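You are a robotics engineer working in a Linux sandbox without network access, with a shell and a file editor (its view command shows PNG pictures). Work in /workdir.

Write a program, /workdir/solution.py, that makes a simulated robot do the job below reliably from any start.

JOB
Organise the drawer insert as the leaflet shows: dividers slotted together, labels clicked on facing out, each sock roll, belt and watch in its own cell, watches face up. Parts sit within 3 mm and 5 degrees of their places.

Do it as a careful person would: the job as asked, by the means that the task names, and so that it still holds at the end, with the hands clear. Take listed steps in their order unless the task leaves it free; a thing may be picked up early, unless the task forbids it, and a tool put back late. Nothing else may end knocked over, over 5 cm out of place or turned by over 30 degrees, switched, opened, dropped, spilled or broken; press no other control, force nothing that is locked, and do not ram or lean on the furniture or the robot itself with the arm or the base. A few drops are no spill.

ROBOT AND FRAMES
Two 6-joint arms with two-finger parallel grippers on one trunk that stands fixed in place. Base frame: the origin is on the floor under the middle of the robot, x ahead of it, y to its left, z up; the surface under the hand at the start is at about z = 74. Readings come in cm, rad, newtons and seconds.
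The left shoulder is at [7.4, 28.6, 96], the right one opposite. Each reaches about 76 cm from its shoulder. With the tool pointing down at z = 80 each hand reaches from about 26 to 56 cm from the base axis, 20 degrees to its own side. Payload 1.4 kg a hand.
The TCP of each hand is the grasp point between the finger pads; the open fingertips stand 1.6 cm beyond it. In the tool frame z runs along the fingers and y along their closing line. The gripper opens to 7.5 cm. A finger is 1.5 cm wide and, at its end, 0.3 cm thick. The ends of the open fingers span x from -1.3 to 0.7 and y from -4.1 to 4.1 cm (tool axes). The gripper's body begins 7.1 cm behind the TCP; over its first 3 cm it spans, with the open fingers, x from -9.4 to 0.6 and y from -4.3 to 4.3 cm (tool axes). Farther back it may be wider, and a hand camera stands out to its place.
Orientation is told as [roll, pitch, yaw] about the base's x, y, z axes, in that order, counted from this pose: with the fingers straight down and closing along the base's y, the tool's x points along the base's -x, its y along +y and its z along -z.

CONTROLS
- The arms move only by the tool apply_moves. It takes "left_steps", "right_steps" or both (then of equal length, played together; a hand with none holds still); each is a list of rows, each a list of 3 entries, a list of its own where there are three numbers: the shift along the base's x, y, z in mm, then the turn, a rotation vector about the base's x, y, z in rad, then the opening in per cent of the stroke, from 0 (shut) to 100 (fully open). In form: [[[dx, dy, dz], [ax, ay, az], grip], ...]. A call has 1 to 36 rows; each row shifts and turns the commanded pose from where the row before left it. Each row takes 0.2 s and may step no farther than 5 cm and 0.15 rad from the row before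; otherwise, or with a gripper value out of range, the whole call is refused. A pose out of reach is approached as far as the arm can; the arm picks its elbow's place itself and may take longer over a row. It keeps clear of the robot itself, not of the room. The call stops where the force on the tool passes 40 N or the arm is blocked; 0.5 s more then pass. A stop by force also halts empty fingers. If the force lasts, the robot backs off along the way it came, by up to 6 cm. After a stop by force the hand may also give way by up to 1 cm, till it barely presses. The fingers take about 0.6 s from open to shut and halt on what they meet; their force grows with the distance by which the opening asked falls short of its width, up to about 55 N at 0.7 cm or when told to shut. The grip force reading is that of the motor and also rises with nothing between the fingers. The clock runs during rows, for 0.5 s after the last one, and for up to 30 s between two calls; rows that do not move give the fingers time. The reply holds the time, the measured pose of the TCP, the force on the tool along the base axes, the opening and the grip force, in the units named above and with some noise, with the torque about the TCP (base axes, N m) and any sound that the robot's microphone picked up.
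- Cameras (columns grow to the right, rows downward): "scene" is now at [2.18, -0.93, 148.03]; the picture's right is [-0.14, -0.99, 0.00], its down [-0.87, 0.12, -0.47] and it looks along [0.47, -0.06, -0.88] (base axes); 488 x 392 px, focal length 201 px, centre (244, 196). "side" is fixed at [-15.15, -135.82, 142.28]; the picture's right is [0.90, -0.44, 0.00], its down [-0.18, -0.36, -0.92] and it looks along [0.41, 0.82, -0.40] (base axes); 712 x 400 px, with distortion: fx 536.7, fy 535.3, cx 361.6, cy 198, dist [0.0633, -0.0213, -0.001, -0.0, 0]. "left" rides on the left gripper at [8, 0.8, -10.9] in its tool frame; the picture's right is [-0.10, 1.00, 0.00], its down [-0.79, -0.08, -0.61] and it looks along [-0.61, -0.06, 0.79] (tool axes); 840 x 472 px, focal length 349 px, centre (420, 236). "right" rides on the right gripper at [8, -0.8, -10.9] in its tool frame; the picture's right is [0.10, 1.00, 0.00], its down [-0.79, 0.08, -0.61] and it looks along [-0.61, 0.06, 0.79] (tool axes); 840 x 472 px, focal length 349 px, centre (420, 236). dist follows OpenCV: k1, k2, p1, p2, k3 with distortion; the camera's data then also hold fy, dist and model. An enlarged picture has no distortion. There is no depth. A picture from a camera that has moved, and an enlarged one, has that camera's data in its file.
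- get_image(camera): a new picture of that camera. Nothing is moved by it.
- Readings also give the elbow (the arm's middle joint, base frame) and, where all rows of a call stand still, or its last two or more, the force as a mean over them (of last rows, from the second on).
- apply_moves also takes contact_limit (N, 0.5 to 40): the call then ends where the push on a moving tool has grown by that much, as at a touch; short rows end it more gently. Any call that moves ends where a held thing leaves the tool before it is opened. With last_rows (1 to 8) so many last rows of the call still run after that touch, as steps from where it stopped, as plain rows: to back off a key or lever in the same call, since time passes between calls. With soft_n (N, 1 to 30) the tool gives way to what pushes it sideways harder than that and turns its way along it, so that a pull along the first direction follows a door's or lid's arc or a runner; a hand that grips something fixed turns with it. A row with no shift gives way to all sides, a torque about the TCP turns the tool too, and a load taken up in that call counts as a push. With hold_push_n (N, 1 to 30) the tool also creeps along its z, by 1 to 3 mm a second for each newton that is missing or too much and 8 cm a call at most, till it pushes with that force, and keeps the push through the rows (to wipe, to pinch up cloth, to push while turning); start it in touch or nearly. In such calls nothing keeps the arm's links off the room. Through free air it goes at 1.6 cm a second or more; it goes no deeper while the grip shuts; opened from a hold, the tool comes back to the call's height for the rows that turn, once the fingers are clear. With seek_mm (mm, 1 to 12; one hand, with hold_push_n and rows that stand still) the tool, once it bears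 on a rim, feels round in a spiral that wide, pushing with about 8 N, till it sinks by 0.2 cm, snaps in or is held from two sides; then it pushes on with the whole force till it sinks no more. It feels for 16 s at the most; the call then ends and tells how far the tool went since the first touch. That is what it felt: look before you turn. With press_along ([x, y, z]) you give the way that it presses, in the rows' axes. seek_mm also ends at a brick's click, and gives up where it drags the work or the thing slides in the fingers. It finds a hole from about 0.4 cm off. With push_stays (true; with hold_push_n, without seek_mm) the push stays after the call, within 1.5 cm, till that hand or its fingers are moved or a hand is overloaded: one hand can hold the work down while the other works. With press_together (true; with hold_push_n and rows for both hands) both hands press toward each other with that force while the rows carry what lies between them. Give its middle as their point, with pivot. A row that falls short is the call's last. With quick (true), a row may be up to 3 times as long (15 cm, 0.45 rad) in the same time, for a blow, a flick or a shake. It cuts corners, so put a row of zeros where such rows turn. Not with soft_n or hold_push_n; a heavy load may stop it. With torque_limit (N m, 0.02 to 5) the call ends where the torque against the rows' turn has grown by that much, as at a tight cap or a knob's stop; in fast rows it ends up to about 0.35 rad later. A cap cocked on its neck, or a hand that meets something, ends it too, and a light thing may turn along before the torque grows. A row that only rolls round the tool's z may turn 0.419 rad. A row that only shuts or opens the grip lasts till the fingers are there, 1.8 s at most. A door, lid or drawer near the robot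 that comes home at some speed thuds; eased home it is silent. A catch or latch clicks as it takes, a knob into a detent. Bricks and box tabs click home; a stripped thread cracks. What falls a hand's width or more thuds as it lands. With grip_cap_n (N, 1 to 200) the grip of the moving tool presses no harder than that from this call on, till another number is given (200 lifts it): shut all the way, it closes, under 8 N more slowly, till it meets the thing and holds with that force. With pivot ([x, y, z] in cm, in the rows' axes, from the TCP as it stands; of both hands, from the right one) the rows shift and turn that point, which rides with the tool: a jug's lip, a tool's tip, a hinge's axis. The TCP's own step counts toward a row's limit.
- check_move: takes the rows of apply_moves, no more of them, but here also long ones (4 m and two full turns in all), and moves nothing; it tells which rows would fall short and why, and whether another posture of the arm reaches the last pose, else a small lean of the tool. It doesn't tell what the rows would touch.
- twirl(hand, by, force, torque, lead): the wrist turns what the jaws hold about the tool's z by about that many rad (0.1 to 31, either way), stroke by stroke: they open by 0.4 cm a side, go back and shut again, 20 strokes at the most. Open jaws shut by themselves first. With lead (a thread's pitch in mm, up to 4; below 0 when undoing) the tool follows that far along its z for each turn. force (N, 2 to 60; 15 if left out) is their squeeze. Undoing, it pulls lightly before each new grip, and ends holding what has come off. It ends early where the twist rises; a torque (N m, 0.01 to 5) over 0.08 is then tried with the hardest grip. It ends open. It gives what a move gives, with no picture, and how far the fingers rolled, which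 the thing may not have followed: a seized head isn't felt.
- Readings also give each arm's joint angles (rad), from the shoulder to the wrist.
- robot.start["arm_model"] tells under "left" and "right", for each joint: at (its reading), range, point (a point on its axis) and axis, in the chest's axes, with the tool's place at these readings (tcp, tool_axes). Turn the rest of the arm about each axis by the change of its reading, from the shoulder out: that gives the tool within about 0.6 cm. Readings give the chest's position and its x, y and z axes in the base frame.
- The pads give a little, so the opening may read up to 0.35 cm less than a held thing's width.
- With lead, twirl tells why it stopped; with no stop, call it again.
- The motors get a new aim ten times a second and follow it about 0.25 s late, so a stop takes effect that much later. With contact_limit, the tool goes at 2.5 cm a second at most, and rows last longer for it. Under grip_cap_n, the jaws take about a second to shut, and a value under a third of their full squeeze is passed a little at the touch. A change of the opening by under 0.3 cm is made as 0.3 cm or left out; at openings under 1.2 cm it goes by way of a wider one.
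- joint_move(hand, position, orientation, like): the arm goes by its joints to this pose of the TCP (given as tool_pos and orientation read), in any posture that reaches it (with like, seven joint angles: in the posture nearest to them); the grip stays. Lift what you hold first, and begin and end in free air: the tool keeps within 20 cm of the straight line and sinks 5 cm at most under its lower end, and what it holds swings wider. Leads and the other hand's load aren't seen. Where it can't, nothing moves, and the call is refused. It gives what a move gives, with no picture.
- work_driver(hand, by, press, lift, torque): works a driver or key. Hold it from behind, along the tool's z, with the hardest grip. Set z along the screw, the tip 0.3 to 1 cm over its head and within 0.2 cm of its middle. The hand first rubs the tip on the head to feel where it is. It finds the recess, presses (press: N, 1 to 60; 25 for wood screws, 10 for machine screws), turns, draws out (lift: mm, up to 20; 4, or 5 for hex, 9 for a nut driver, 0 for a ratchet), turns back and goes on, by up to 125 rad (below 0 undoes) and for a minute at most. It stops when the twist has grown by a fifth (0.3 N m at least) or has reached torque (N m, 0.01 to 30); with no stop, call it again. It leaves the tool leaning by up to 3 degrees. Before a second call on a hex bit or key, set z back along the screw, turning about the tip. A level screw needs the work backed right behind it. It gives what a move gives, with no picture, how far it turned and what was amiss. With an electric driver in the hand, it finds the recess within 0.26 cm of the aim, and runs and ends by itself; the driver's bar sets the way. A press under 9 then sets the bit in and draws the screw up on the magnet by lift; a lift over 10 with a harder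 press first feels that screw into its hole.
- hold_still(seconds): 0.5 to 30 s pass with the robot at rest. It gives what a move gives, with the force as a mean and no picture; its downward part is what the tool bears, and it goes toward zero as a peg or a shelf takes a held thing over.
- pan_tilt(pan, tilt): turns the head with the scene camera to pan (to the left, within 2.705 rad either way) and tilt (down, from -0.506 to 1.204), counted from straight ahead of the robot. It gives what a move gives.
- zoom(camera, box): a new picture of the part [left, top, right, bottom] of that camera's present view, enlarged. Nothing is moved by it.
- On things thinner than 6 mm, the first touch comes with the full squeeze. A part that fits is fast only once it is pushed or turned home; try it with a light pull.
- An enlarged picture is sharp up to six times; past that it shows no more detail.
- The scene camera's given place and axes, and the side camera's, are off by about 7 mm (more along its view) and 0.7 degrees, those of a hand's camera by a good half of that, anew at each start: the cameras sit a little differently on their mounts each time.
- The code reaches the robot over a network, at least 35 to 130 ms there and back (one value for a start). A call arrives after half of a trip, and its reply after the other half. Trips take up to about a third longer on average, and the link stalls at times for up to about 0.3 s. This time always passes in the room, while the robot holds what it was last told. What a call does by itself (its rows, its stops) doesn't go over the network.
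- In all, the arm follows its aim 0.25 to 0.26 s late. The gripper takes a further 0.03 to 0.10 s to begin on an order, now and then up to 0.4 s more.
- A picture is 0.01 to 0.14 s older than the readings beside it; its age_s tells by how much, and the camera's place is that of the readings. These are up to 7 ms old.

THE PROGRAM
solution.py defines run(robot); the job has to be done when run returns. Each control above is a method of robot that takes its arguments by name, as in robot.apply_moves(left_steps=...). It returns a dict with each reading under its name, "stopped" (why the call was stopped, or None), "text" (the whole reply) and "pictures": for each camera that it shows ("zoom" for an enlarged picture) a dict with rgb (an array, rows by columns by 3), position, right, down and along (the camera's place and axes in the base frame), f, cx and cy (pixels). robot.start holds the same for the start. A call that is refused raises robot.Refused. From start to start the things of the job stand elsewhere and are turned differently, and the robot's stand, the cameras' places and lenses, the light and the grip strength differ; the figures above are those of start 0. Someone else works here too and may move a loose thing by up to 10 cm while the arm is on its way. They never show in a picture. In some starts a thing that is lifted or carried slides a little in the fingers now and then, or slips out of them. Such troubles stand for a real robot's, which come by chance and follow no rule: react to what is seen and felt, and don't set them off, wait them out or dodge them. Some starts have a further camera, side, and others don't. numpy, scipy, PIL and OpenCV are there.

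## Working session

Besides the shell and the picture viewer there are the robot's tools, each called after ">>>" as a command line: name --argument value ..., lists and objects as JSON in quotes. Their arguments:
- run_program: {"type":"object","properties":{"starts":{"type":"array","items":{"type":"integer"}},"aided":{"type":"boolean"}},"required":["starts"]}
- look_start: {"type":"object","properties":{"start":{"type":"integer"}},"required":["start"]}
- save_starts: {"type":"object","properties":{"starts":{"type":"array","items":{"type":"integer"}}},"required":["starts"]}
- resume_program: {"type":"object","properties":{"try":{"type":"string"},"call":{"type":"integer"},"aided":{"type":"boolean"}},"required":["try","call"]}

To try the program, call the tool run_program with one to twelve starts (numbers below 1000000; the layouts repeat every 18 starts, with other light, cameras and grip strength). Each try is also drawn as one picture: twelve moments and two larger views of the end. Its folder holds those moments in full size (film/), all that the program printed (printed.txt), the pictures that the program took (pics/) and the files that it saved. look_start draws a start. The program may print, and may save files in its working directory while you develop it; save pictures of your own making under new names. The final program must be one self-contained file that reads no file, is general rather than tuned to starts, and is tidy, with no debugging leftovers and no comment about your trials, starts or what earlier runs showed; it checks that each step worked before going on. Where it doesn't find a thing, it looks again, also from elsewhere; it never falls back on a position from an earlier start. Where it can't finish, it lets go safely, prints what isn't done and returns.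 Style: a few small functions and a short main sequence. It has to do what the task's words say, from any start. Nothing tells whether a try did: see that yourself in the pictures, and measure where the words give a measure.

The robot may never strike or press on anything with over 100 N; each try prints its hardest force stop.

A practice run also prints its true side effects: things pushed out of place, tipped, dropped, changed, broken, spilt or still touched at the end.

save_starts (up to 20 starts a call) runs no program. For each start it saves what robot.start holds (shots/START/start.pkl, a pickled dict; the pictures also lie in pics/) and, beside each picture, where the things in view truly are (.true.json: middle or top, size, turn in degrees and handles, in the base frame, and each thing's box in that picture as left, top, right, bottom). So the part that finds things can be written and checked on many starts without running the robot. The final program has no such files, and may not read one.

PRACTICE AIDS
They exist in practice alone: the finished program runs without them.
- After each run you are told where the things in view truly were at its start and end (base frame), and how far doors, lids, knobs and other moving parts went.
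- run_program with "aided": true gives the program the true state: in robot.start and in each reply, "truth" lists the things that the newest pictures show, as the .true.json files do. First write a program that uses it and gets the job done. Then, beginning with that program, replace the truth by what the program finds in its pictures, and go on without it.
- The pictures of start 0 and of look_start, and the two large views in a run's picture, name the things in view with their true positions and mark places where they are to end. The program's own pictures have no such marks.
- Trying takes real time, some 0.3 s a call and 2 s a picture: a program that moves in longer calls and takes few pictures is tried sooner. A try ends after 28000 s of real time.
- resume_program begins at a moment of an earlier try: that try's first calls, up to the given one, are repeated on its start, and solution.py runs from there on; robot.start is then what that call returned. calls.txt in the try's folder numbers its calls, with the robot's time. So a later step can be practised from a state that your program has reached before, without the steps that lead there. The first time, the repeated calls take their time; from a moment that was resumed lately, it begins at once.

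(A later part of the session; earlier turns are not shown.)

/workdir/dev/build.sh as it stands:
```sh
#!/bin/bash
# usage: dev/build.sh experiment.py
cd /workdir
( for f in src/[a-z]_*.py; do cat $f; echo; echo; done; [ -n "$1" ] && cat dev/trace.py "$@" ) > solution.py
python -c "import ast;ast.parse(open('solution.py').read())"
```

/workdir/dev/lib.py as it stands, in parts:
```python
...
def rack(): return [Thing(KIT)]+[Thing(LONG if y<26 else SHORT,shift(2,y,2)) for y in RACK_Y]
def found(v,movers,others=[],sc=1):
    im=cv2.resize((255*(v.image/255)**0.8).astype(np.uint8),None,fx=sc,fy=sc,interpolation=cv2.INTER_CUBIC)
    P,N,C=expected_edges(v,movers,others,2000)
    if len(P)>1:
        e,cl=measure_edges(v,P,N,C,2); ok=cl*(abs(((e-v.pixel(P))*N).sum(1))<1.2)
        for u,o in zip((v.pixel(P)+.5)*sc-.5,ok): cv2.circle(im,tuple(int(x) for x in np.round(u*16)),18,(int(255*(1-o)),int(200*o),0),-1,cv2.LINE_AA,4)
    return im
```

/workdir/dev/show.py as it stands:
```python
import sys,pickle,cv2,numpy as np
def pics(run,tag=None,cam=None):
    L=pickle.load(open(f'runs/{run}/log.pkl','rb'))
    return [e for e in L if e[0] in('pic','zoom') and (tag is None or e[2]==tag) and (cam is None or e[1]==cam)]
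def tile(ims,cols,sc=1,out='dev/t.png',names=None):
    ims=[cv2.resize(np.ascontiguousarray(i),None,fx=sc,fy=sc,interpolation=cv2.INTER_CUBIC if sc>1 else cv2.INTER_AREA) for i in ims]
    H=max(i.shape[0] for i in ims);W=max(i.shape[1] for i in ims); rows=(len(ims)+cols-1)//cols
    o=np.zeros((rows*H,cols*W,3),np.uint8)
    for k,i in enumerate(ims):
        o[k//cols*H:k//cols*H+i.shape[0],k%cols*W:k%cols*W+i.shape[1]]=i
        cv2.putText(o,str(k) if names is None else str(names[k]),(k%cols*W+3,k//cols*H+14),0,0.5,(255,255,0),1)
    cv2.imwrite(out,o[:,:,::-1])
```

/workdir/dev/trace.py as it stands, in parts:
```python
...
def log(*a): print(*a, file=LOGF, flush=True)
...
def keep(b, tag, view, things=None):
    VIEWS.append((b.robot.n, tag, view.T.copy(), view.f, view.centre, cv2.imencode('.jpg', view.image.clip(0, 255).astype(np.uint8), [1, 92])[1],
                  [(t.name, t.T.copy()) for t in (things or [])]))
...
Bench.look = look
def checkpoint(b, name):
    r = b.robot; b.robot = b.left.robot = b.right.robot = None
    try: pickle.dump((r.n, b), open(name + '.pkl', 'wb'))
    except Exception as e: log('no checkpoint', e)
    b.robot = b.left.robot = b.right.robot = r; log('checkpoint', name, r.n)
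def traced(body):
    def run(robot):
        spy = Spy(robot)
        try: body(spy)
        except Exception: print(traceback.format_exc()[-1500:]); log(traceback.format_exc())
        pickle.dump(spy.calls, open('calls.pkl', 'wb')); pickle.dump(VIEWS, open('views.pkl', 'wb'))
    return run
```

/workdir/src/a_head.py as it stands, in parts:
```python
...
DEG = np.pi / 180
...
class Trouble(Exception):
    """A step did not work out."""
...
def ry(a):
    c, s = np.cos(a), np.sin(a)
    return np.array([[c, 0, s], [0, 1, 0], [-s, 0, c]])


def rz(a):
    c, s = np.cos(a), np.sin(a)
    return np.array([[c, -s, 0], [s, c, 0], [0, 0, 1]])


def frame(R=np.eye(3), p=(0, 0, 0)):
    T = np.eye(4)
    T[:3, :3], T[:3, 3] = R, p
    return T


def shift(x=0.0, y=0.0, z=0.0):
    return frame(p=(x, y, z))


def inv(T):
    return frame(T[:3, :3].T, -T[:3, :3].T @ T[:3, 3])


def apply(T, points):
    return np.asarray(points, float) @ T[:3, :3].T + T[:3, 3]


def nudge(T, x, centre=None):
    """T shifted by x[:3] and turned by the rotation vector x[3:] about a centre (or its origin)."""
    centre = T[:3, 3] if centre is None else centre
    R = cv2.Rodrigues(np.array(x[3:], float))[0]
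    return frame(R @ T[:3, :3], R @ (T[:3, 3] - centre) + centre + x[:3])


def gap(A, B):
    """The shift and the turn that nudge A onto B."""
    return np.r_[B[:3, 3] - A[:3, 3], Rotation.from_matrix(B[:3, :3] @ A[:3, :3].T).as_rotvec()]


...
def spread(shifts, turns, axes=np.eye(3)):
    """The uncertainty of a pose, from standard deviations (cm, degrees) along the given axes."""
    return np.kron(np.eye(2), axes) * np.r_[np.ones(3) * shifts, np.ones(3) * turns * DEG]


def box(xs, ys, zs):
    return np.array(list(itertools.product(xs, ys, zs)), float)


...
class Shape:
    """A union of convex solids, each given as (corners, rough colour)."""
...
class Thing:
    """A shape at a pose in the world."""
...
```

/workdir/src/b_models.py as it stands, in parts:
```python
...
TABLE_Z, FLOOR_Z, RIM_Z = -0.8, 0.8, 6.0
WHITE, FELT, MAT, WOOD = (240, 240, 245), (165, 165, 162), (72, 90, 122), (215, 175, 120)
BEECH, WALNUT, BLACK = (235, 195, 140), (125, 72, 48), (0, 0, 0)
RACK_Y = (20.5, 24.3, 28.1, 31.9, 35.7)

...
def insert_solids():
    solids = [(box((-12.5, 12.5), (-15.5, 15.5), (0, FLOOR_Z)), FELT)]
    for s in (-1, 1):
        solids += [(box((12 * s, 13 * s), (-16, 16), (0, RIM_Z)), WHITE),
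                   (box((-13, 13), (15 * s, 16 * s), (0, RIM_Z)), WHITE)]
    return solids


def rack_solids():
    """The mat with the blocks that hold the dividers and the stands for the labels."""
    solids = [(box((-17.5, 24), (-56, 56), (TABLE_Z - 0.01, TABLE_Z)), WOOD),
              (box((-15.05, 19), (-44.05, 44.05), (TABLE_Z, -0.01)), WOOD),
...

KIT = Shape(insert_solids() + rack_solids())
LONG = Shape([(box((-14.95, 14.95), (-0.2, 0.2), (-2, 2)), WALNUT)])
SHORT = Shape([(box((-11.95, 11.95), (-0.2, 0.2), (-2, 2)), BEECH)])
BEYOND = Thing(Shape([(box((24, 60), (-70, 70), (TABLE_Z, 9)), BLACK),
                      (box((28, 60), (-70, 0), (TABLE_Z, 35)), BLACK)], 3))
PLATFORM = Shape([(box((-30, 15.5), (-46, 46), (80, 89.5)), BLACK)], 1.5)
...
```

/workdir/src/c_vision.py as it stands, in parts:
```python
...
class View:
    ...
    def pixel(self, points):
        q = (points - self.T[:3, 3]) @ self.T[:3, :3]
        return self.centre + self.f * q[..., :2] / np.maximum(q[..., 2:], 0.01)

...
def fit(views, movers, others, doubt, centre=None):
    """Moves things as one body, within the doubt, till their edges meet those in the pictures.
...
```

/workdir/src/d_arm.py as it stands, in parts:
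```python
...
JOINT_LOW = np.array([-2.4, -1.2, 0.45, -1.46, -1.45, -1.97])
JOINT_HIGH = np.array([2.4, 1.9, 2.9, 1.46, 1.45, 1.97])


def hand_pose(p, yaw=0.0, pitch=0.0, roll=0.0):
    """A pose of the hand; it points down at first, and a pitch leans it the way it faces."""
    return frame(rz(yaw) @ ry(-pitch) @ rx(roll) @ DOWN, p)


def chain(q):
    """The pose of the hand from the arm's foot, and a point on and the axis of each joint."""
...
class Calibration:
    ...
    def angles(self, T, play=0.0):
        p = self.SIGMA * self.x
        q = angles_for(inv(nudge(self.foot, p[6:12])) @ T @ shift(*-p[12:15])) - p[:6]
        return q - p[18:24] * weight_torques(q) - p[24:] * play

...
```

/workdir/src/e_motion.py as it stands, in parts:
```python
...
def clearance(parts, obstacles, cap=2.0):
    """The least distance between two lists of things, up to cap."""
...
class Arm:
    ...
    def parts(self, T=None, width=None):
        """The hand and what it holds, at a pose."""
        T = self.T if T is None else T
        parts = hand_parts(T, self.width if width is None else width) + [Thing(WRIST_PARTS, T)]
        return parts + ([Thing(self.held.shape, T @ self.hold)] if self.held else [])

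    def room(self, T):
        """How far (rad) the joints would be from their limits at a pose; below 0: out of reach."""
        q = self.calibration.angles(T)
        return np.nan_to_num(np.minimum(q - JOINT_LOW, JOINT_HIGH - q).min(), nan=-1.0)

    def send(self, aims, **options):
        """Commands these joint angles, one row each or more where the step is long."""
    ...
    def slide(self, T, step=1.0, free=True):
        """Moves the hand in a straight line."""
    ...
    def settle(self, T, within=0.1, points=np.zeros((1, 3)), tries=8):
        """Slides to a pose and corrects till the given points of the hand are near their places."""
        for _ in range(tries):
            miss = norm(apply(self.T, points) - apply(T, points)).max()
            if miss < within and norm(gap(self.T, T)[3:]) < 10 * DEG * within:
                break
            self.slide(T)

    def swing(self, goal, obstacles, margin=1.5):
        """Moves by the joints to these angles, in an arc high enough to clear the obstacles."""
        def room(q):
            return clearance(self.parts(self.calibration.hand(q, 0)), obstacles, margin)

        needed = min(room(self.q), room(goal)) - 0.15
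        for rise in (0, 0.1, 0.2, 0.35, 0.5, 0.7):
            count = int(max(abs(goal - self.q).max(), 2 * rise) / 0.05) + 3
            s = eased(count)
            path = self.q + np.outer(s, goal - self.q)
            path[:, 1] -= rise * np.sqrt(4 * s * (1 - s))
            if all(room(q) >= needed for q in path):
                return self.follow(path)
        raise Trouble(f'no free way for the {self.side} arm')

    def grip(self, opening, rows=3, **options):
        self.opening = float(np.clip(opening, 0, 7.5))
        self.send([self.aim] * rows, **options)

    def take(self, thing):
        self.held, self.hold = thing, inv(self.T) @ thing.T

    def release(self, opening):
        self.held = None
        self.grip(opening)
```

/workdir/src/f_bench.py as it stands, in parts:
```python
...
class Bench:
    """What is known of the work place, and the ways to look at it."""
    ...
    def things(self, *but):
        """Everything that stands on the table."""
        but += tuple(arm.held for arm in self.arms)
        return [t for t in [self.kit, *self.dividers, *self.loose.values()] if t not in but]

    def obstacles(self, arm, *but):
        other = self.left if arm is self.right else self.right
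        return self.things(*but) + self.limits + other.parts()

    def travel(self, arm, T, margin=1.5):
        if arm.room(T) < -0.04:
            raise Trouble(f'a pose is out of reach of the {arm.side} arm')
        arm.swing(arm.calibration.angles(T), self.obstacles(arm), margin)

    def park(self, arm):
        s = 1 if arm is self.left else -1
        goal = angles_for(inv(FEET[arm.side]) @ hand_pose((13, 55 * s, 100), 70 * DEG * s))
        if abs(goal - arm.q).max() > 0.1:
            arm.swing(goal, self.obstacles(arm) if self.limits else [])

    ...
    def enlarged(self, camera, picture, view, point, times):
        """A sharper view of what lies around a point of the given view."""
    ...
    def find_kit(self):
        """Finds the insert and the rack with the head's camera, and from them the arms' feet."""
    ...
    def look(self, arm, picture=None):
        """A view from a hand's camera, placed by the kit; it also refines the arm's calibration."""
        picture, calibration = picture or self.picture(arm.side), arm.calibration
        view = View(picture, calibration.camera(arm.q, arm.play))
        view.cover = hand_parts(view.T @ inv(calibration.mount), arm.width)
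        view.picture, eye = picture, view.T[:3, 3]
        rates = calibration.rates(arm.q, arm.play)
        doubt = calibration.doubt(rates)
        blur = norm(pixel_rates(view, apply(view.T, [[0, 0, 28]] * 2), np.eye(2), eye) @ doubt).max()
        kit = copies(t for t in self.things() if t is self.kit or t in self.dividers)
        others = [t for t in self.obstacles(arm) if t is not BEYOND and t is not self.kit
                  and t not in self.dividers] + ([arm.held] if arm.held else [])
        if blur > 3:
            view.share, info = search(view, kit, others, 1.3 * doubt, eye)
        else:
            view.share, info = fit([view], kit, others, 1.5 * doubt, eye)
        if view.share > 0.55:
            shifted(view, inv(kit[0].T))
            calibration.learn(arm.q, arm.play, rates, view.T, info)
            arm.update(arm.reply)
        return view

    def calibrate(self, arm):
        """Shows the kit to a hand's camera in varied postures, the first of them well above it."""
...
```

View /workdir/dev/t.png

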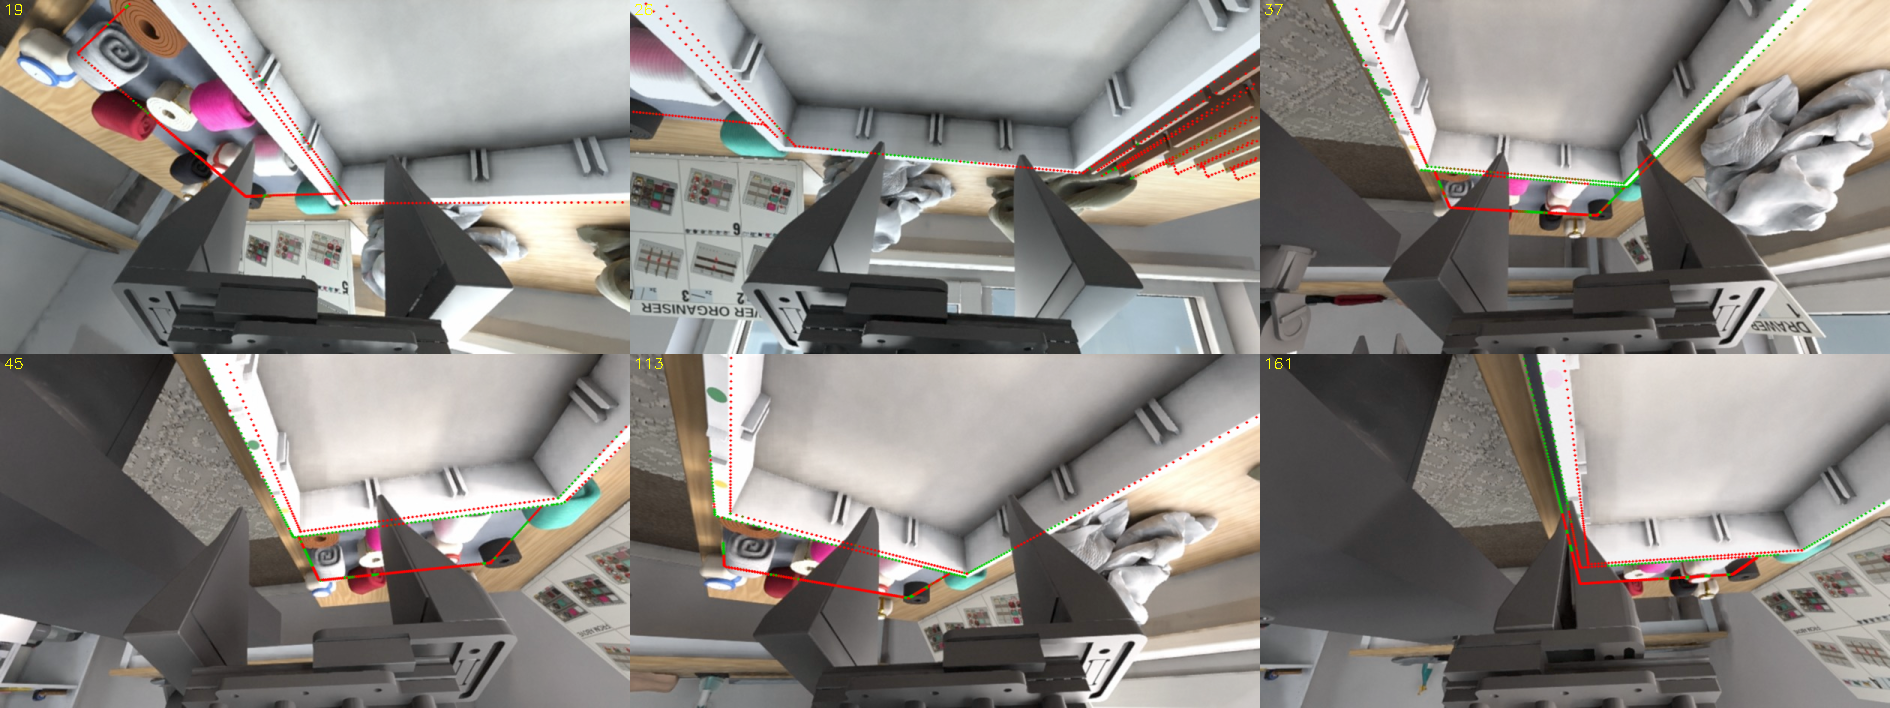

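```bash
cd /workdir; python - <<'E'
import re
s=open('src/b_models.py').read()
s=s.replace("""                   (box((-13, 13), (15 * s, 16 * s), (0, RIM_Z)), WHITE)]
""","""                   (box((-13, 13), (15 * s, 16 * s), (0, RIM_Z)), WHITE)]
        for half, deep, top, colour in ((0.65, 0.6, 4.4, WHITE), (0.24, 0.61, 4.0, SHADE)):
            solids += [(box((12 * s, (12 - deep) * s), (y - half, y + half), (1, top)), colour)
                       for y in SHORT_Y]
            solids += [(box((x - half, x + half), (15 * s, (15 - deep) * s), (1, top)), colour)
                       for x in LONG_X]
""")
s=s.replace("BEECH, WALNUT, BLACK = (235, 195, 140), (125, 72, 48), (0, 0, 0)","BEECH, WALNUT, SHADE, BLACK = (235, 195, 140), (125, 72, 48), (90, 90, 90), (0, 0, 0)")
s=s.replace("RACK_Y = (20.5, 24.3, 28.1, 31.9, 35.7)","RACK_Y, LONG_X, SHORT_Y = (20.5, 24.3, 28.1, 31.9, 35.7), (4, -4), (-7.5, 0, 7.5)")
open('src/b_models.py','w').write(s)
s=open('src/e_motion.py').read()
s=s.replace("""    def swing(self""","""    def bear(self, T, force, point):
        \"\"\"Aims at a pose and so far beyond it that the arm's soft joints push with this force (N).\"\"\"
        q = self.calibration.angles(T)
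        hand, points, axes = chain(q)
        X = hand @ inv(T)
        torques = np.cross(axes, apply(X, point) - points) @ X[:3, :3] @ force / 100
        goal = q + self.bias + torques / STIFFNESS + self.drag * np.tanh(torques / STIFFNESS / DEG)
        self.send([self.aim + s * (goal - self.aim) for s in (0.25, 0.5, 0.75, 1, 1)])

    def relax(self):
        \"\"\"Takes the strain off the joints where they stand.\"\"\"
        self.bear(self.T, np.zeros(3), self.T[:3, 3])

    def swing(self""")
open('src/e_motion.py','w').write(s)
s=open('src/d_arm.py').read()
s=s.replace("JOINT_HIGH = np.array([2.4, 1.9, 2.9, 1.46, 1.45, 1.97])","JOINT_HIGH = np.array([2.4, 1.9, 2.9, 1.46, 1.45, 1.97])\nSTIFFNESS = np.array([80, 80, 80, 10, 10, 10])")
open('src/d_arm.py','w').write(s)
s=open('src/f_bench.py').read()
s=s.replace("if view.share > 0.55:","if view.share > (0.55 if blur > 3 else 0.35):")
s=s.replace("""    def park(self""","""    def fits(self, arm, T, width, margin, *but):
        \"\"\"Whether the hand reaches a pose and has room there.\"\"\"
        return arm.room(T) > 0.06 and clearance(arm.parts(T, width), self.obstacles(arm, *but), margin) >= margin

    def from_head(self, point, times):
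        view = self.enlarged('scene', *self.head, point, times)
        view.cover = self.left.parts()[:4] + self.right.parts()[:4]
        return view

    def park(self""")
open('src/f_bench.py','w').write(s)
E
cat > src/g_dividers.py <<'E'
# ---------------------------------------------------------------- dividers

def divider_grasp(bench, divider, place):
    """The hand's pose on a divider, as upright and as near its middle as the reach allows."""
    arm = bench.left
    options = itertools.product((10, 17, 24, 30, 36, 0), (-1.8, 1.8, -5.5) if divider.shape is LONG
                                else (0, -1.5, -6.5))
    for lean, x in sorted(options, key=lambda o: abs(o[0] - 10) + 4 * abs(o[1])):
        grasp = hand_pose((x, 0, 1.7), 0, lean * DEG)
        if (all(arm.room(shift(z=z) @ T @ grasp) > 0.12 for T in (divider.T, place) for z in (0, 7))
                and bench.fits(arm, divider.T @ grasp, 2.4, 0.3, divider)
                and bench.fits(arm, place @ grasp, 1.4, 0.2, divider)):
            return grasp
    raise Trouble('a divider cannot be reached')


def watch_divider(bench, divider, doubt):
    """Measures a divider over or in the insert with the idle hand's and the head's cameras."""
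    views = [bench.look(bench.right), bench.from_head(divider.T[:3, 3], 3.5)]
    views[0].cover += bench.left.parts()[:4]
    return fit(views, [divider], bench.things(divider), doubt)[0]


def pick_divider(bench, divider, place):
    arm, grasp = bench.left, divider_grasp(bench, divider, place)
    arm.grip(2.4, 1)
    bench.travel(arm, shift(z=7) @ divider.T @ grasp)
    bench.look(arm)
    arm.settle(shift(z=2.5) @ divider.T @ grasp, 0.2)
    arm.settle(divider.T @ grasp, 0.12)
    arm.grip(0)
    arm.take(divider)
    hold = arm.hold @ shift(y=-apply(inv(divider.T), arm.T[:3, 3])[1])
    x = gap(inv(grasp), arm.hold)
    arm.hold = nudge(inv(grasp), x * [1, 0, 1, 0, 1, 0])
    log('picked', arm.width, x[:3], x[3:] / DEG)
    arm.slide(shift(z=8) @ arm.T, 1.5)


def slot_divider(bench, divider, place):
    """Dips one end under the rim, finds the wall with it, levels out and slides down the slots."""
    arm, half = bench.left, divider.shape.high[0, 0]
    bench.travel(arm, shift(z=7) @ place @ inv(arm.hold))
    bench.look(arm)
    share = watch_divider(bench, divider, spread([0.4, 0.05, 0.4], [0.1, 2, 0.1], place[:3, :3]))
    x = gap(arm.hold, inv(arm.T) @ divider.T); log('in hand', share, x[:3], x[3:] / DEG)
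    arm.take(divider)
    ends = apply(arm.hold, [(-half, 0, -2), (half, 0, -2)])

    def pose(along, height, tilt=0.0):
        return place @ shift(half + along, 0, height - FLOOR_Z - 2) @ frame(ry(tilt)) @ shift(-half, 0, 2) @ inv(arm.hold)

    def show(tag):
        log(tag, apply(inv(place) @ arm.T, ends).ravel() + [half, 0, 2.8, -half, 0, 2.8], arm.reply['left_wrist_force'])

    tilt = 0.75 / half
    arm.settle(pose(-0.6, 7, tilt), 0.2, ends); show('a')
    arm.settle(pose(-0.6, 5.3, tilt), 0.15, ends); show('b')
    arm.slide(pose(0.35, 5.3, tilt), 0.4, False); show('c')
    arm.slide(pose(0.35, 5.3), 0.4, False); show('d')
    arm.settle(pose(0, 5.3), 0.12, ends); show('e')
    for z in (3.8, 2.5, 1.3, 0.8):
        arm.slide(pose(0, z), 0.4, False); show(z)
    for f in (5, 10, 20):
        arm.bear(pose(0, 0.8), np.array([0, 0, -f]), divider.T[:3, 3]); show(f)
    arm.relax(); show('relaxed')
    arm.release(1.4)
    divider.T = place
    arm.slide(shift(z=6) @ arm.T)
    share = watch_divider(bench, divider, spread([0.05, 0.05, 0.4], [0.1, 1, 0.1], place[:3, :3]))
    x = gap(place, divider.T); log('seated', share, x[:3], x[3:] / DEG)
    divider.T = place


def fit_dividers(bench):
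    places = [frame(rz(-90 * DEG), (x, 0, FLOOR_Z + 2)) for x in LONG_X]
    places += [shift(0, y, FLOOR_Z + 2) for y in SHORT_Y]
    bench.travel(bench.right, hand_pose((-6, -27, 20), 75 * DEG, 35 * DEG))
    for divider, place in zip(bench.dividers, places):
        pick_divider(bench, divider, place)
        slot_divider(bench, divider, place)
E
python - <<'E'
s=open('/workdir/dev/trace.py').read()
a=s.index('def checkpoint'); b=s.index('def traced')
s=s[:a]+'''def _enc(o):
    if isinstance(o, Shape):
        for k, v in globals().items():
            if v is o: return ('G', k)
        return ('S', o.solids, getattr(o, 'step', 0.4))
    return None
import io
class _P(pickle.Pickler):
    def persistent_id(s, o):
        if isinstance(o, Spy): return ('R',)
        if isinstance(o, type) and globals().get(o.__name__) is o: return ('G', o.__name__)
        if isinstance(o, (Shape, Thing)):
            for k, v in globals().items():
                if v is o and k.isupper(): return ('G', k)
                if isinstance(v, dict) and k.isupper():
                    for kk, vv in v.items():
                        if vv is o: return ('D', k, kk)
def checkpoint(b, name):
    f = io.BytesIO(); pic, view = b.head; img = view.image; view.image = None; rgb = pic['rgb']; pic['rgb'] = None
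    for a in b.arms: a.reply = {k: v for k, v in a.reply.items() if k != 'pictures'}
    _P(f).dump(b); view.image = img; pic['rgb'] = rgb
    open('ck_%s_%d.pkl' % (name, b.robot.n), 'wb').write(f.getvalue()); log('checkpoint', name, b.robot.n)
def restore(robot, data):
    class U(pickle.Unpickler):
        def persistent_load(s, p): return robot if p[0] == 'R' else globals()[p[1]] if p[0] == 'G' else globals()[p[1]][p[2]]
    return U(io.BytesIO(data)).load()
_fh = Bench.from_head
def from_head(s, *a, **k):
    v = _fh(s, *a, **k); keep(s, 'head', v, list(s.loose.values()) + s.dividers); return v
Bench.from_head = from_head
'''+s[b:]
open('/workdir/dev/trace.py','w').write(s)
E
cat > dev/x2.py <<'E'
@traced
def run(robot):
    b = Bench(robot)
    for arm in b.arms: b.park(arm)
    for v in b.find_kit(): keep(b, 'scene', v)
    b.loose['items'] = Thing(Shape([(box((-17, 22), (-52, -17), (0, 4.8)), BLACK)], 3))
    b.calibrate(b.right); b.park(b.right); b.calibrate(b.left)
    checkpoint(b, 'cal')
    fit_dividers(b)
    checkpoint(b, 'div')
E
dev/build.sh dev/x2.py; python - <<'E'
exec(open('/workdir/dev/lib.py').read())
V=[v for v in views('012') if v.n in (37,45,113,161,47,49)]
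tile([found(v,rack()) for v in V],3,0.7,names=[v.n for v in V])
E
```

```text
(no output)
```

>>> run_program --starts '[3]'

```text
start 3: the program ran to its end; ended at 431 s after 228 calls; force stops 0; side effects: none; picture: runs/013_start3/film.png
truly, at the start (base frame, cm): drawer insert middle [40.5, 6.0, 78.0], turned -90.0 degrees; long divider middle [42.5, 26.5, 76.8], turned 0.0 degrees; long divider middle [42.5, 30.3, 76.8], turned 0.0 degrees; short divider middle [42.5, 34.1, 76.8], turned 0.0 degrees; short divider middle [42.5, 37.9, 76.8], turned 0.0 degrees; short divider middle [42.5, 41.7, 76.8], turned 0.0 degrees; sock roll middle [46.9, -16.0, 77.2], turned -96.0 degrees; sock roll middle [29.5, -24.8, 77.2], turned -90.0 degrees; sock roll middle [46.9, -33.6, 77.2], turned -84.0 degrees; sock roll middle [38.2, -16.0, 77.2], turned -96.0 degrees; sock roll middle [57.2, -15.0, 77.2], turned 93.0 degrees; sock roll middle [35.3, -32.9, 77.2], turned -136.0 degrees; coiled belt middle [57.2, -30.1, 76.3], turned 128.0 degrees; coiled belt middle [29.5, -16.0, 76.3], turned 20.0 degrees; coiled belt middle [36.9, -24.4, 76.3], turned -96.0 degrees; padded watch middle [55.0, -43.7, 76.2], turned -172.0 degrees
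truly, at the end (base frame, cm): drawer insert middle [40.5, 6.0, 78.0], turned -90.0 degrees; long divider middle [44.5, 6.0, 77.6], turned -90.0 degrees; long divider middle [36.5, 6.0, 77.6], turned -90.0 degrees; short divider middle [40.5, -1.5, 77.6], turned 0.0 degrees; short divider middle [40.5, 6.0, 77.6], turned 0.0 degrees; short divider middle [40.6, 13.5, 77.6], turned 0.0 degrees; sock roll middle [46.9, -16.0, 77.2], turned -96.0 degrees; sock roll middle [29.5, -24.8, 77.2], turned -90.0 degrees; sock roll middle [46.9, -33.6, 77.2], turned -84.0 degrees; sock roll middle [38.2, -16.0, 77.2], turned -96.0 degrees; sock roll middle [57.2, -15.0, 77.2], turned 93.0 degrees; sock roll middle [35.3, -32.9, 77.2], turned -136.0 degrees; coiled belt middle [57.2, -30.1, 76.3], turned 128.0 degrees; coiled belt middle [29.5, -16.0, 76.3], turned 20.0 degrees; coiled belt middle [36.9, -24.4, 76.3], turned -96.0 degrees; padded watch middle [55.0, -43.7, 76.2], turned -172.0 degrees
```

```bash
cd /workdir; cat runs/013_start3/log.txt | cut -c1-150; python -c "
import pickle
for c in pickle.load(open('runs/013_start3/calls.pkl','rb')):
    if 'click' in c[3]['text'] or 'thud' in c[3]['text']: print(c[0],[l for l in c[3]['text'].split('\n') if 'click' in l or 'thud' in l])
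"
```

```text
look 16 right share 0.69 at [ 0.63 -3.75 13.43] moved [ 0.47 -1.82 -1.53] [-2.14  3.45 -6.14] t 1.5
look 19 right share 0.68 at [-3.41 -7.79 13.84] moved [ 0.52  0.21 -0.12] [ 0.63 -1.98  0.1 ] t 0.9
look 22 right share 0.79 at [  2.04 -21.67  13.93] moved [0.16 0.31 0.09] [-0.2  -0.04  0.28] t 0.3
look 24 right share 0.69 at [-8.96  3.79 12.77] moved [-0.15 -0.14 -0.07] [-0.17  0.02  0.  ] t 0.1
look 26 right share 0.78 at [-0.18  0.19 12.81] moved [-0.01  0.12  0.05] [ 0.1   0.03 -0.07] t 0.1
look 28 right share 0.87 at [ -4.13 -16.03  12.11] moved [0.04 0.09 0.03] [ 0.08 -0.09  0.02] t 0.1
look 33 left share 0.66 at [-0.95  4.73 18.47] moved [ 0.94  0.7  -1.47] [ 2.15  4.33 -7.94] t 1.7
look 35 left share 0.78 at [-6.73 13.12 19.6 ] moved [-0.78 -0.76 -0.37] [-0.69 -0.07 -0.05] t 0.5
look 37 left share 0.72 at [ 0.17  2.09 14.81] moved [ 0.13 -0.02 -0.04] [ 0.07 -0.03  0.05] t 0.1
look 40 left share 0.77 at [-3.83  7.73 13.96] moved [ 0.07 -0.16 -0.01] [-0.09 -0.41 -0.06] t 0.1
look 43 left share 0.78 at [ 2.08 21.89 14.03] moved [ 0.02 -0.05 -0.04] [ 0.06  0.16 -0.06] t 0.1
look 45 left share 0.61 at [-8.94 -3.85 12.83] moved [-0.03 -0.04 -0.05] [0.09 0.02 0.04] t 0.1
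look 47 left share 0.74 at [-0.15 -0.12 12.85] moved [ 0.04 -0.09  0.01] [-0.13 -0.05 -0.05] t 0.1
look 49 left share 0.61 at [-3.99 15.95 11.91] moved [ 0.02 -0.09 -0.  ] [-0.08 -0.   -0.01] t 0.1
checkpoint cal 49
look 53 left share 0.74 at [ 0.17 20.34 10.82] moved [-0.02  0.02  0.  ] [0.07 0.03 0.02] t 0.2
picked 0.3 [ 0.18 -0.    0.02] [-0.12  0.31  0.09]
look 63 left share 0.72 at [ 4.04  1.95 11.49] moved [-0.06  0.05 -0.05] [0.03 0.09 0.07] t 0.1
look 64 right share 0.83 at [ -5.78 -27.05  20.12] moved [ 0.06 -0.02 -0.01] [0.05 0.27 0.02] t 0.1
in hand 0.7859226809691628 [-0.07 -0.04 -0.12] [-0.03 -0.23  0.14]
a [-0.6  -0.12  8.48 -0.63 -0.09  7.05] [-5.5, 4.2, -0.7]
b [-0.52 -0.02  6.71 -0.56 -0.    5.21] [0.6, 0.3, 1.8]
c [ 0.05 -0.2   6.94  0.   -0.2   5.23] [-4.3, 4.2, -1.0]
d [ 0.04 -0.08  5.35  0.03 -0.07  4.85] [4.6, -3.0, 0.3]
e [-0.12 -0.12  5.31 -0.12 -0.07  5.22] [-0.5, 0.5, -1.0]
3.8 [0.01 0.05 4.09 0.01 0.08 4.01] [0.5, 0.4, 2.2]
2.5 [0.04 0.06 2.58 0.04 0.05 2.6 ] [0.0, 0.3, 1.5]
1.3 [0.08 0.08 1.47 0.08 0.06 1.49] [0.6, 1.1, 2.3]
0.8 [ 0.08  0.07  0.89  0.08 -0.04  0.89] [-2.6, 1.7, 0.9]
5 [-0.01 -0.05  0.72 -0.01 -0.09  0.62] [-2.5, 0.9, 5.2]
10 [-0.03 -0.09  0.61 -0.03 -0.16  0.5 ] [0.7, -1.1, 10.7]
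20 [-0.08 -0.15  0.43 -0.08 -0.24  0.23] [0.9, -0.8, 18.3]
relaxed [-0.01 -0.01  0.77 -0.01 -0.04  0.65] [-3.5, 2.5, -0.6]
look 88 right share 0.81 at [ -5.76 -27.05  20.13] moved [ 0.02 -0.01  0.01] [0.01 0.04 0.02] t 0.1
seated 0.6213911404421667 [-0.02 -0.03 -0.  ] [-0.04  0.09 -0.01]
look 92 left share 0.78 at [ 0.37 24.28 10.85] moved [-0.02 -0.01 -0.01] [-0.03  0.05  0.02] t 0.1
picked 0.3 [-0.07  0.03  0.04] [-0.06 -0.1   0.05]
look 99 left share 0.64 at [-3.95  1.99 11.43] moved [-0.02  0.02 -0.  ] [ 0.03  0.02 -0.01] t 0.1
look 100 right share 0.72 at [ -5.76 -27.05  20.14] moved [ 0. -0.  0.] [-0.    0.01  0.  ] t 0.1
in hand 0.7880202466092191 [-0.03 -0.02  0.03] [-0.01 -0.26  0.24]
a [-0.52 -0.06  8.42 -0.56 -0.01  6.83] [-2.0, 3.7, -0.2]
b [-0.51 -0.05  6.77 -0.55 -0.03  5.32] [0.9, 0.1, 1.2]
c [ 0.07 -0.28  6.84  0.03 -0.08  5.24] [-3.8, 4.6, -0.3]
d [ 0.02 -0.02  5.52  0.02 -0.16  5.22] [4.4, -3.9, -0.9]
e [-0.07 -0.07  5.27 -0.07 -0.01  5.24] [-3.0, 1.6, -0.9]
3.8 [0.08 0.01 3.94 0.08 0.   3.93] [0.2, 0.9, 1.7]
2.5 [ 0.05 -0.    2.59  0.05 -0.03  2.53] [-0.1, 0.9, 0.6]
1.3 [ 0.05  0.02  1.35  0.05 -0.01  1.29] [0.2, 0.1, 1.1]
0.8 [0.08 0.04 0.96 0.08 0.01 0.96] [0.4, -0.7, 2.8]
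5 [-0.01 -0.05  0.74 -0.01 -0.13  0.67] [-0.1, 1.2, 4.2]
10 [-0.03 -0.09  0.65 -0.03 -0.15  0.58] [3.4, -2.3, 10.3]
20 [-0.14 -0.23  0.53 -0.14 -0.27  0.28] [-1.9, 1.0, 19.8]
relaxed [-0.   -0.02  0.78 -0.   -0.11  0.67] [0.1, -1.1, 2.7]
look 119 right share 0.70 at [ -5.75 -27.06  20.14] moved [ 0.01 -0.    0.01] [-0.    0.01  0.01] t 0.1
seated 0.5653126722719098 [-0.06 -0.02  0.02] [0.05 0.06 0.05]
look 123 left share 0.79 at [ 2.21 27.9  10.81] moved [-0.01 -0.01  0.  ] [-0.02  0.02  0.02] t 0.1
picked 0.32 [-0.02 -0.06 -0.04] [-0.03 -0.12  0.06]
look 132 left share 0.70 at [ 0.15 -7.31 11.55] moved [-0.01  0.01  0.02] [ 0.    0.01 -0.  ] t 0.1
look 133 right share 0.83 at [ -5.75 -27.06  20.15] moved [ 0.01 -0.    0.  ] [-0.01  0.01  0.01] t 0.1
in hand 0.7894644177009449 [-0.07  0.06 -0.08] [0.13 0.22 0.03]
a [-0.59 -0.12  8.5  -0.64 -0.12  6.98] [-6.1, 6.1, -0.6]
b [-0.49 -0.12  6.76 -0.53 -0.15  5.32] [4.1, -3.1, -0.7]
c [0.18 0.08 6.85 0.12 0.16 5.25] [-6.2, 4.4, -0.7]
d [0.17 0.2  5.32 0.17 0.25 5.07] [4.4, -4.1, -0.6]
e [ 0.05 -0.04  5.12  0.05  0.05  5.19] [2.2, -2.6, -0.3]
3.8 [ 0.01 -0.    4.03  0.01  0.06  4.05] [-0.6, 0.3, 1.9]
2.5 [ 0.09 -0.03  2.63  0.09  0.03  2.75] [-0.8, 0.0, 1.7]
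1.3 [ 0.08 -0.08  1.36  0.08 -0.02  1.44] [0.9, 0.7, 2.1]
0.8 [ 0.01 -0.1   0.86  0.01 -0.04  0.93] [-0.5, 0.2, 1.8]
5 [-0.08 -0.03  0.73 -0.09  0.07  0.68] [-0.2, -0.5, 4.3]
10 [-0.1  -0.01  0.62 -0.1   0.09  0.57] [-0.5, 1.2, 9.8]
20 [-0.15  0.02  0.42 -0.15  0.14  0.26] [0.7, -0.8, 19.4]
relaxed [-0.06 -0.06  0.78 -0.06  0.02  0.74] [-3.5, 3.4, 0.1]
look 164 right share 0.75 at [ -5.75 -27.06  20.15] moved [0. 0. 0.] [-0.  0.  0.] t 0.1
seated 0.8356164383561644 [-0.02 -0.08  0.04] [-0.24  0.16 -0.05]
look 168 left share 0.79 at [ 2.13 31.67 10.9 ] moved [-0.02  0.01  0.  ] [0.04 0.02 0.03] t 0.1
picked 0.3 [0.01 0.08 0.  ] [-0.12 -0.25 -0.03]
look 174 left share 0.67 at [ 0.11 -0.01 11.57] moved [-0.    0.01  0.  ] [ 0.    0.01 -0.01] t 0.1
look 175 right share 0.72 at [ -5.75 -27.06  20.15] moved [ 0. -0.  0.] [0. 0. 0.] t 0.1
in hand 0.5848170034862132 [-0.29  0.07  0.34] [-0.02 -1.55  0.11]
a [-0.47 -0.05  8.37 -0.51  0.05  6.96] [-4.9, 2.7, -0.6]
b [-0.44  0.02  6.74 -0.49  0.03  5.27] [-2.6, 0.9, 1.1]
c [0.45 0.05 6.84 0.4  0.04 5.29] [-4.6, 1.9, -0.2]
d [ 0.37 -0.07  5.39  0.37 -0.02  5.33] [3.2, -2.6, -1.5]
e [ 0.06 -0.05  5.38  0.06 -0.05  5.34] [4.7, -2.4, -0.9]
3.8 [ 0.34 -0.19  4.2   0.34 -0.22  4.45] [1.3, -1.2, 3.7]
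2.5 [ 0.41 -0.28  3.78  0.4  -0.34  4.21] [-0.3, 0.9, 8.8]
1.3 [ 0.4  -0.26  3.53  0.39 -0.32  4.05] [-0.3, 0.3, 14.7]
0.8 [ 0.4  -0.28  3.46  0.4  -0.32  4.05] [2.1, -0.6, 16.0]
5 [ 0.39 -0.24  3.38  0.39 -0.3   3.96] [-1.5, 1.9, 19.3]
10 [ 0.39 -0.25  3.32  0.38 -0.28  3.89] [-2.9, 1.5, 23.4]
20 [ 0.04 -0.    2.81  0.04  0.    3.03] [-3.7, 1.6, 31.7]
relaxed [ 0.41 -0.25  3.65  0.4  -0.28  4.29] [0.5, -0.4, 6.5]
look 192 right share 0.62 at [ -5.75 -27.06  20.15] moved [-0. -0.  0.] [0. 0. 0.] t 0.1
seated 0.46720863015448416 [ 0.03  0.16 -0.37] [-0.02 -1.29  0.02]
look 196 left share 0.76 at [ 1.98 35.55 10.74] moved [-0.  0. -0.] [0.01 0.   0.02] t 0.1
picked 0.3 [-0.06  0.01  0.03] [ 0.04 -0.14  0.02]
look 202 left share 0.63 at [-0.21  7.63 11.62] moved [-0.    0.01 -0.  ] [ 0.01 -0.   -0.01] t 0.1
look 203 right share 0.60 at [ -5.75 -27.06  20.15] moved [0. 0. 0.] [0. 0. 0.] t 0.1
in hand 0.8279189402009483 [ 0.   -0.01 -0.11] [ 0.08 -0.04  0.07]
a [-0.37  0.07  8.49 -0.42  0.    6.99] [-4.0, 1.6, -1.5]
b [-0.48 -0.02  6.8  -0.53  0.01  5.4 ] [0.7, 0.0, 1.3]
c [0.1  0.18 6.89 0.03 0.09 5.1 ] [-4.6, 1.4, -0.5]
d [ 0.1   0.04  5.43  0.1  -0.02  5.14] [3.9, -1.7, -1.0]
e [-0.05  0.04  5.24 -0.05  0.1   5.19] [0.2, -0.3, -3.1]
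3.8 [ 0.03 -0.09  3.84  0.03  0.05  3.83] [-0.2, -0.3, 2.2]
2.5 [ 0.02 -0.03  2.51  0.02 -0.03  2.57] [0.0, 0.5, 1.5]
1.3 [-0.04 -0.02  1.29 -0.04 -0.02  1.34] [-1.4, 0.6, 0.3]
0.8 [ 0.06 -0.07  0.91  0.06 -0.09  0.96] [-1.7, 0.5, 2.0]
5 [ 0.05 -0.05  0.81  0.05 -0.04  0.89] [2.5, -0.9, 8.2]
10 [-0.01 -0.02  0.76 -0.01 -0.02  0.75] [-1.4, 0.5, 10.4]
20 [-0.02 -0.02  0.57 -0.02  0.02  0.55] [-0.2, 0.2, 20.6]
relaxed [ 0.03 -0.04  0.84  0.03 -0.06  0.85] [-2.9, 0.3, 1.2]
look 227 right share 0.65 at [ -5.75 -27.06  20.15] moved [-0. -0.  0.] [-0. -0.  0.] t 0.1
seated 0.9358288770053476 [ 0.01 -0.02 -0.09] [-0.02  0.16 -0.01]
checkpoint div 228
```

```bash
cd /workdir; python -c "
exec(open('dev/lib.py').read())
V=[v for v in views('013') if v.n in (133,134,174,175,176,192,193)]
ims=[]
for v in V:
    D=[Thing(LONG if i<2 else SHORT,T) for i,(n,T) in enumerate(v.things[-5:])]; k=2 if v.n<170 else 3
    if v.n>190: D[3].T=shift(0,0,2.8)
    sc=2 if v.f<400 and v.n!=174 else 1.3 if v.f>400 else 1
    im=found(v,[D[k]],[Thing(KIT)]+D[:k],sc); c=np.clip((v.pixel(D[k].T[:3,3])*sc).astype(int),[310,220],np.array(im.shape[1::-1])-[310,220]); ims.append(im[c[1]-220:c[1]+220,c[0]-310:c[0]+310])
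tile(ims[1:],3,1,names=[v.n for v in V][1:])"
```

```text
(no output)
```

View /workdir/dev/t.png

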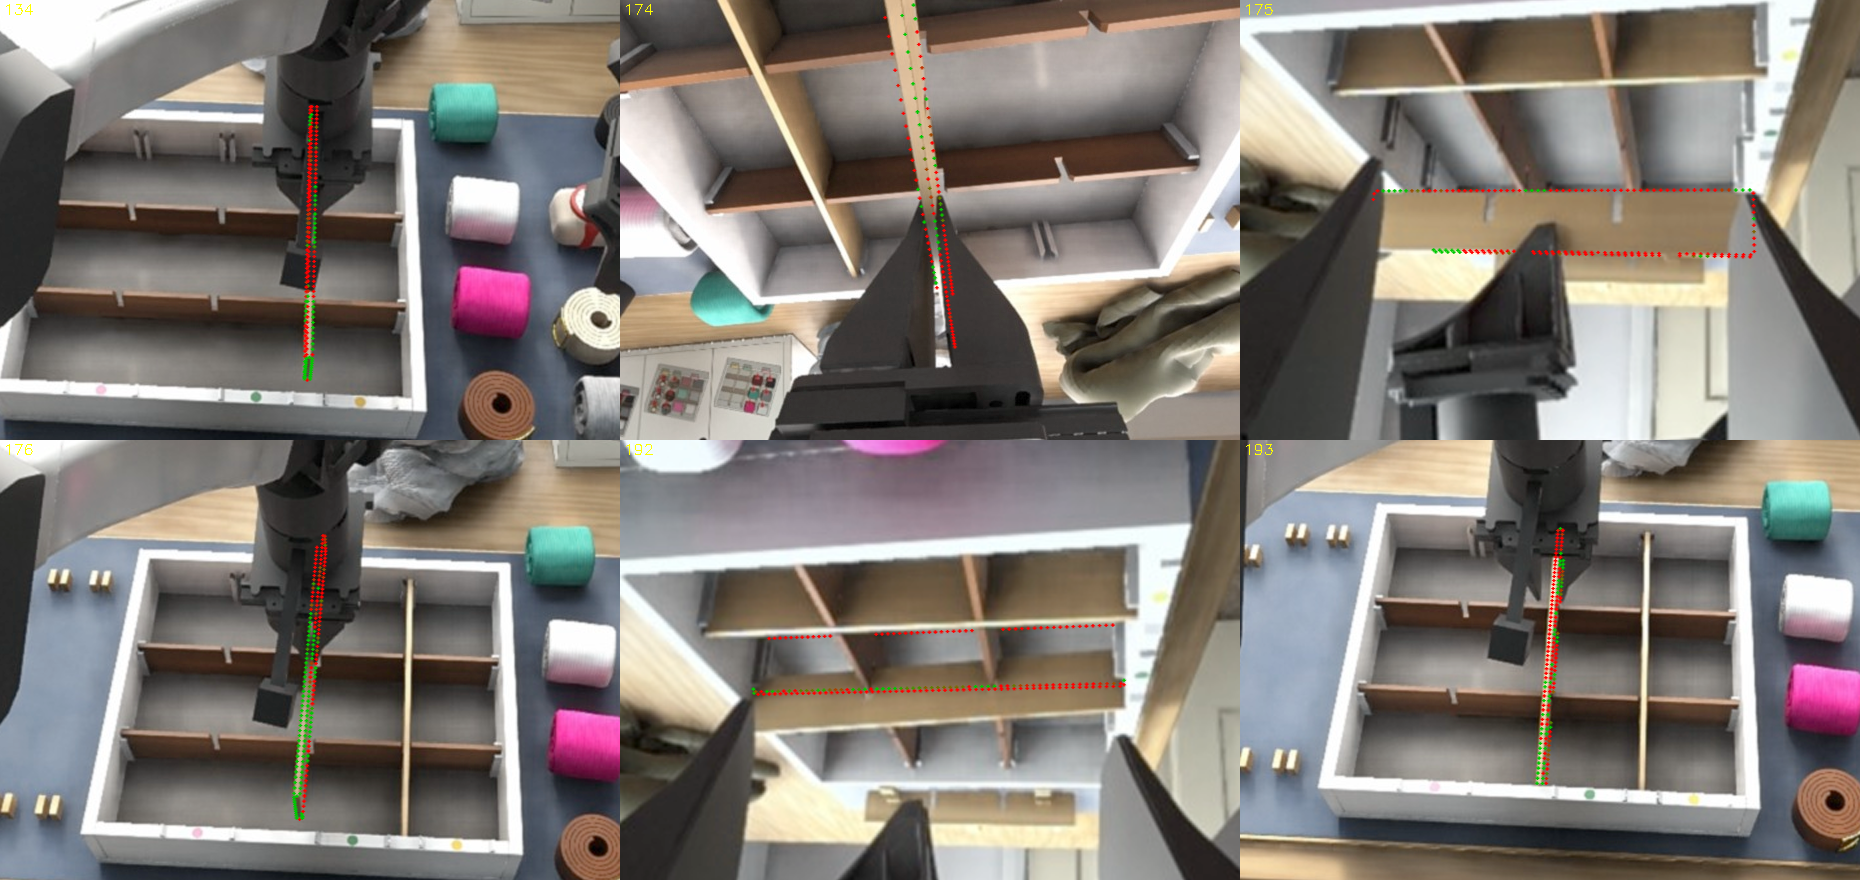

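```bash
cd /workdir; python - <<'E'
s=open('src/b_models.py').read()
a=s.index('LONG = Shape'); b=s.index('BEYOND')
s=s[:a]+'''

def divider_shape(half, notches, up, colour):
    """A divider along x: a bar, and the teeth between the notches on its upper or lower side."""
    cuts = np.r_[-half, np.ravel([(x - 0.25, x + 0.25) for x in notches]), half].reshape(-1, 2)
    return Shape([(box((-half, half), (-0.2, 0.2), (0, -2 * up)), colour)]
                 + [(box(xs, (-0.2, 0.2), (0, 2 * up)), colour) for xs in cuts])


LONG = divider_shape(14.95, SHORT_Y, 1, WALNUT)
SHORT = divider_shape(11.95, sorted(LONG_X), -1, BEECH)
'''+s[b:]
s=s.replace("KIT = Shape(insert_solids() + rack_solids())\n\n\n\n","KIT = Shape(insert_solids() + rack_solids())\n\n\n")
open('src/b_models.py','w').write(s)
E
cat > dev/x3.py <<'E'
@traced
def run(robot):
    b = restore(robot, open('/workdir/runs/013_start3/ck_cal_49.pkl', 'rb').read())
    b.park(b.left); a = b.right; a.grip(7.5, 1)
    for p, yaw, pitch in (((-8,-24,13),0,0),((-8,-36,13),40,0),((-8,-40,13),-50,0),((3,-24,13),0,10),((3,-36,13),50,0),((3,-42,13),-30,0),((12,-24,13),20,20),((12,-38,13),0,20),((10,-46,13),-30,20),((-10,-46,13),-80,0),((0,-30,16),90,-20),((0,-36,16),-80,-20)):
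        T = hand_pose(p, yaw * DEG, pitch * DEG)
        if not b.fits(a, T, 7.5, 1): log('skip', p); continue
        b.travel(a, T); v = b.look(a); keep(b, 'zoom', b.enlarged('right', v.picture, v, np.array(p) * [1, 1, 0.2], 2))
    b.travel(a, hand_pose((10, -26, 16), 0, 50 * DEG)); v = b.look(a)
    for p in ((30, -30, 5), (30, -40, 5), (32, -35, 14)): keep(b, 'leaf', b.enlarged('right', v.picture, v, p, 2.5))
E
dev/build.sh dev/x3.py
```

```text
(no output)
```

>>> resume_program --try "013_start3" --call 49

```text
start 3: the program ran to its end; ended at 240 s after 47 calls; force stops 0; side effects: none; picture: runs/014_start3/film.png
truly, at the start (base frame, cm): drawer insert middle [40.5, 6.0, 78.0], turned -90.0 degrees; long divider middle [42.5, 26.5, 76.8], turned 0.0 degrees; long divider middle [42.5, 30.3, 76.8], turned 0.0 degrees; short divider middle [42.5, 34.1, 76.8], turned 0.0 degrees; short divider middle [42.5, 37.9, 76.8], turned 0.0 degrees; short divider middle [42.5, 41.7, 76.8], turned 0.0 degrees; sock roll middle [46.9, -16.0, 77.2], turned -96.0 degrees; sock roll middle [29.5, -24.8, 77.2], turned -90.0 degrees; sock roll middle [46.9, -33.6, 77.2], turned -84.0 degrees; sock roll middle [38.2, -16.0, 77.2], turned -96.0 degrees; sock roll middle [57.2, -15.0, 77.2], turned 93.0 degrees; sock roll middle [35.3, -32.9, 77.2], turned -136.0 degrees; coiled belt middle [57.2, -30.1, 76.3], turned 128.0 degrees; coiled belt middle [29.5, -16.0, 76.3], turned 20.0 degrees; coiled belt middle [36.9, -24.4, 76.3], turned -96.0 degrees; padded watch middle [55.0, -43.7, 76.2], turned -172.0 degrees
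truly, at the end (base frame, cm): drawer insert middle [40.5, 6.0, 78.0], turned -90.0 degrees; long divider middle [42.5, 26.5, 76.8], turned 0.0 degrees; long divider middle [42.5, 30.3, 76.8], turned 0.0 degrees; short divider middle [42.5, 34.1, 76.8], turned 0.0 degrees; short divider middle [42.5, 37.9, 76.8], turned 0.0 degrees; short divider middle [42.5, 41.7, 76.8], turned 0.0 degrees; sock roll middle [46.9, -16.0, 77.2], turned -96.0 degrees; sock roll middle [29.5, -24.8, 77.2], turned -90.0 degrees; sock roll middle [46.9, -33.6, 77.2], turned -84.0 degrees; sock roll middle [38.2, -16.0, 77.2], turned -96.0 degrees; sock roll middle [57.2, -15.0, 77.2], turned 93.0 degrees; sock roll middle [35.3, -32.9, 77.2], turned -136.0 degrees; coiled belt middle [57.2, -30.1, 76.3], turned 128.0 degrees; coiled belt middle [29.5, -16.0, 76.3], turned 20.0 degrees; coiled belt middle [36.9, -24.4, 76.3], turned -96.0 degrees; padded watch middle [55.0, -43.7, 76.2], turned -172.0 degrees
```

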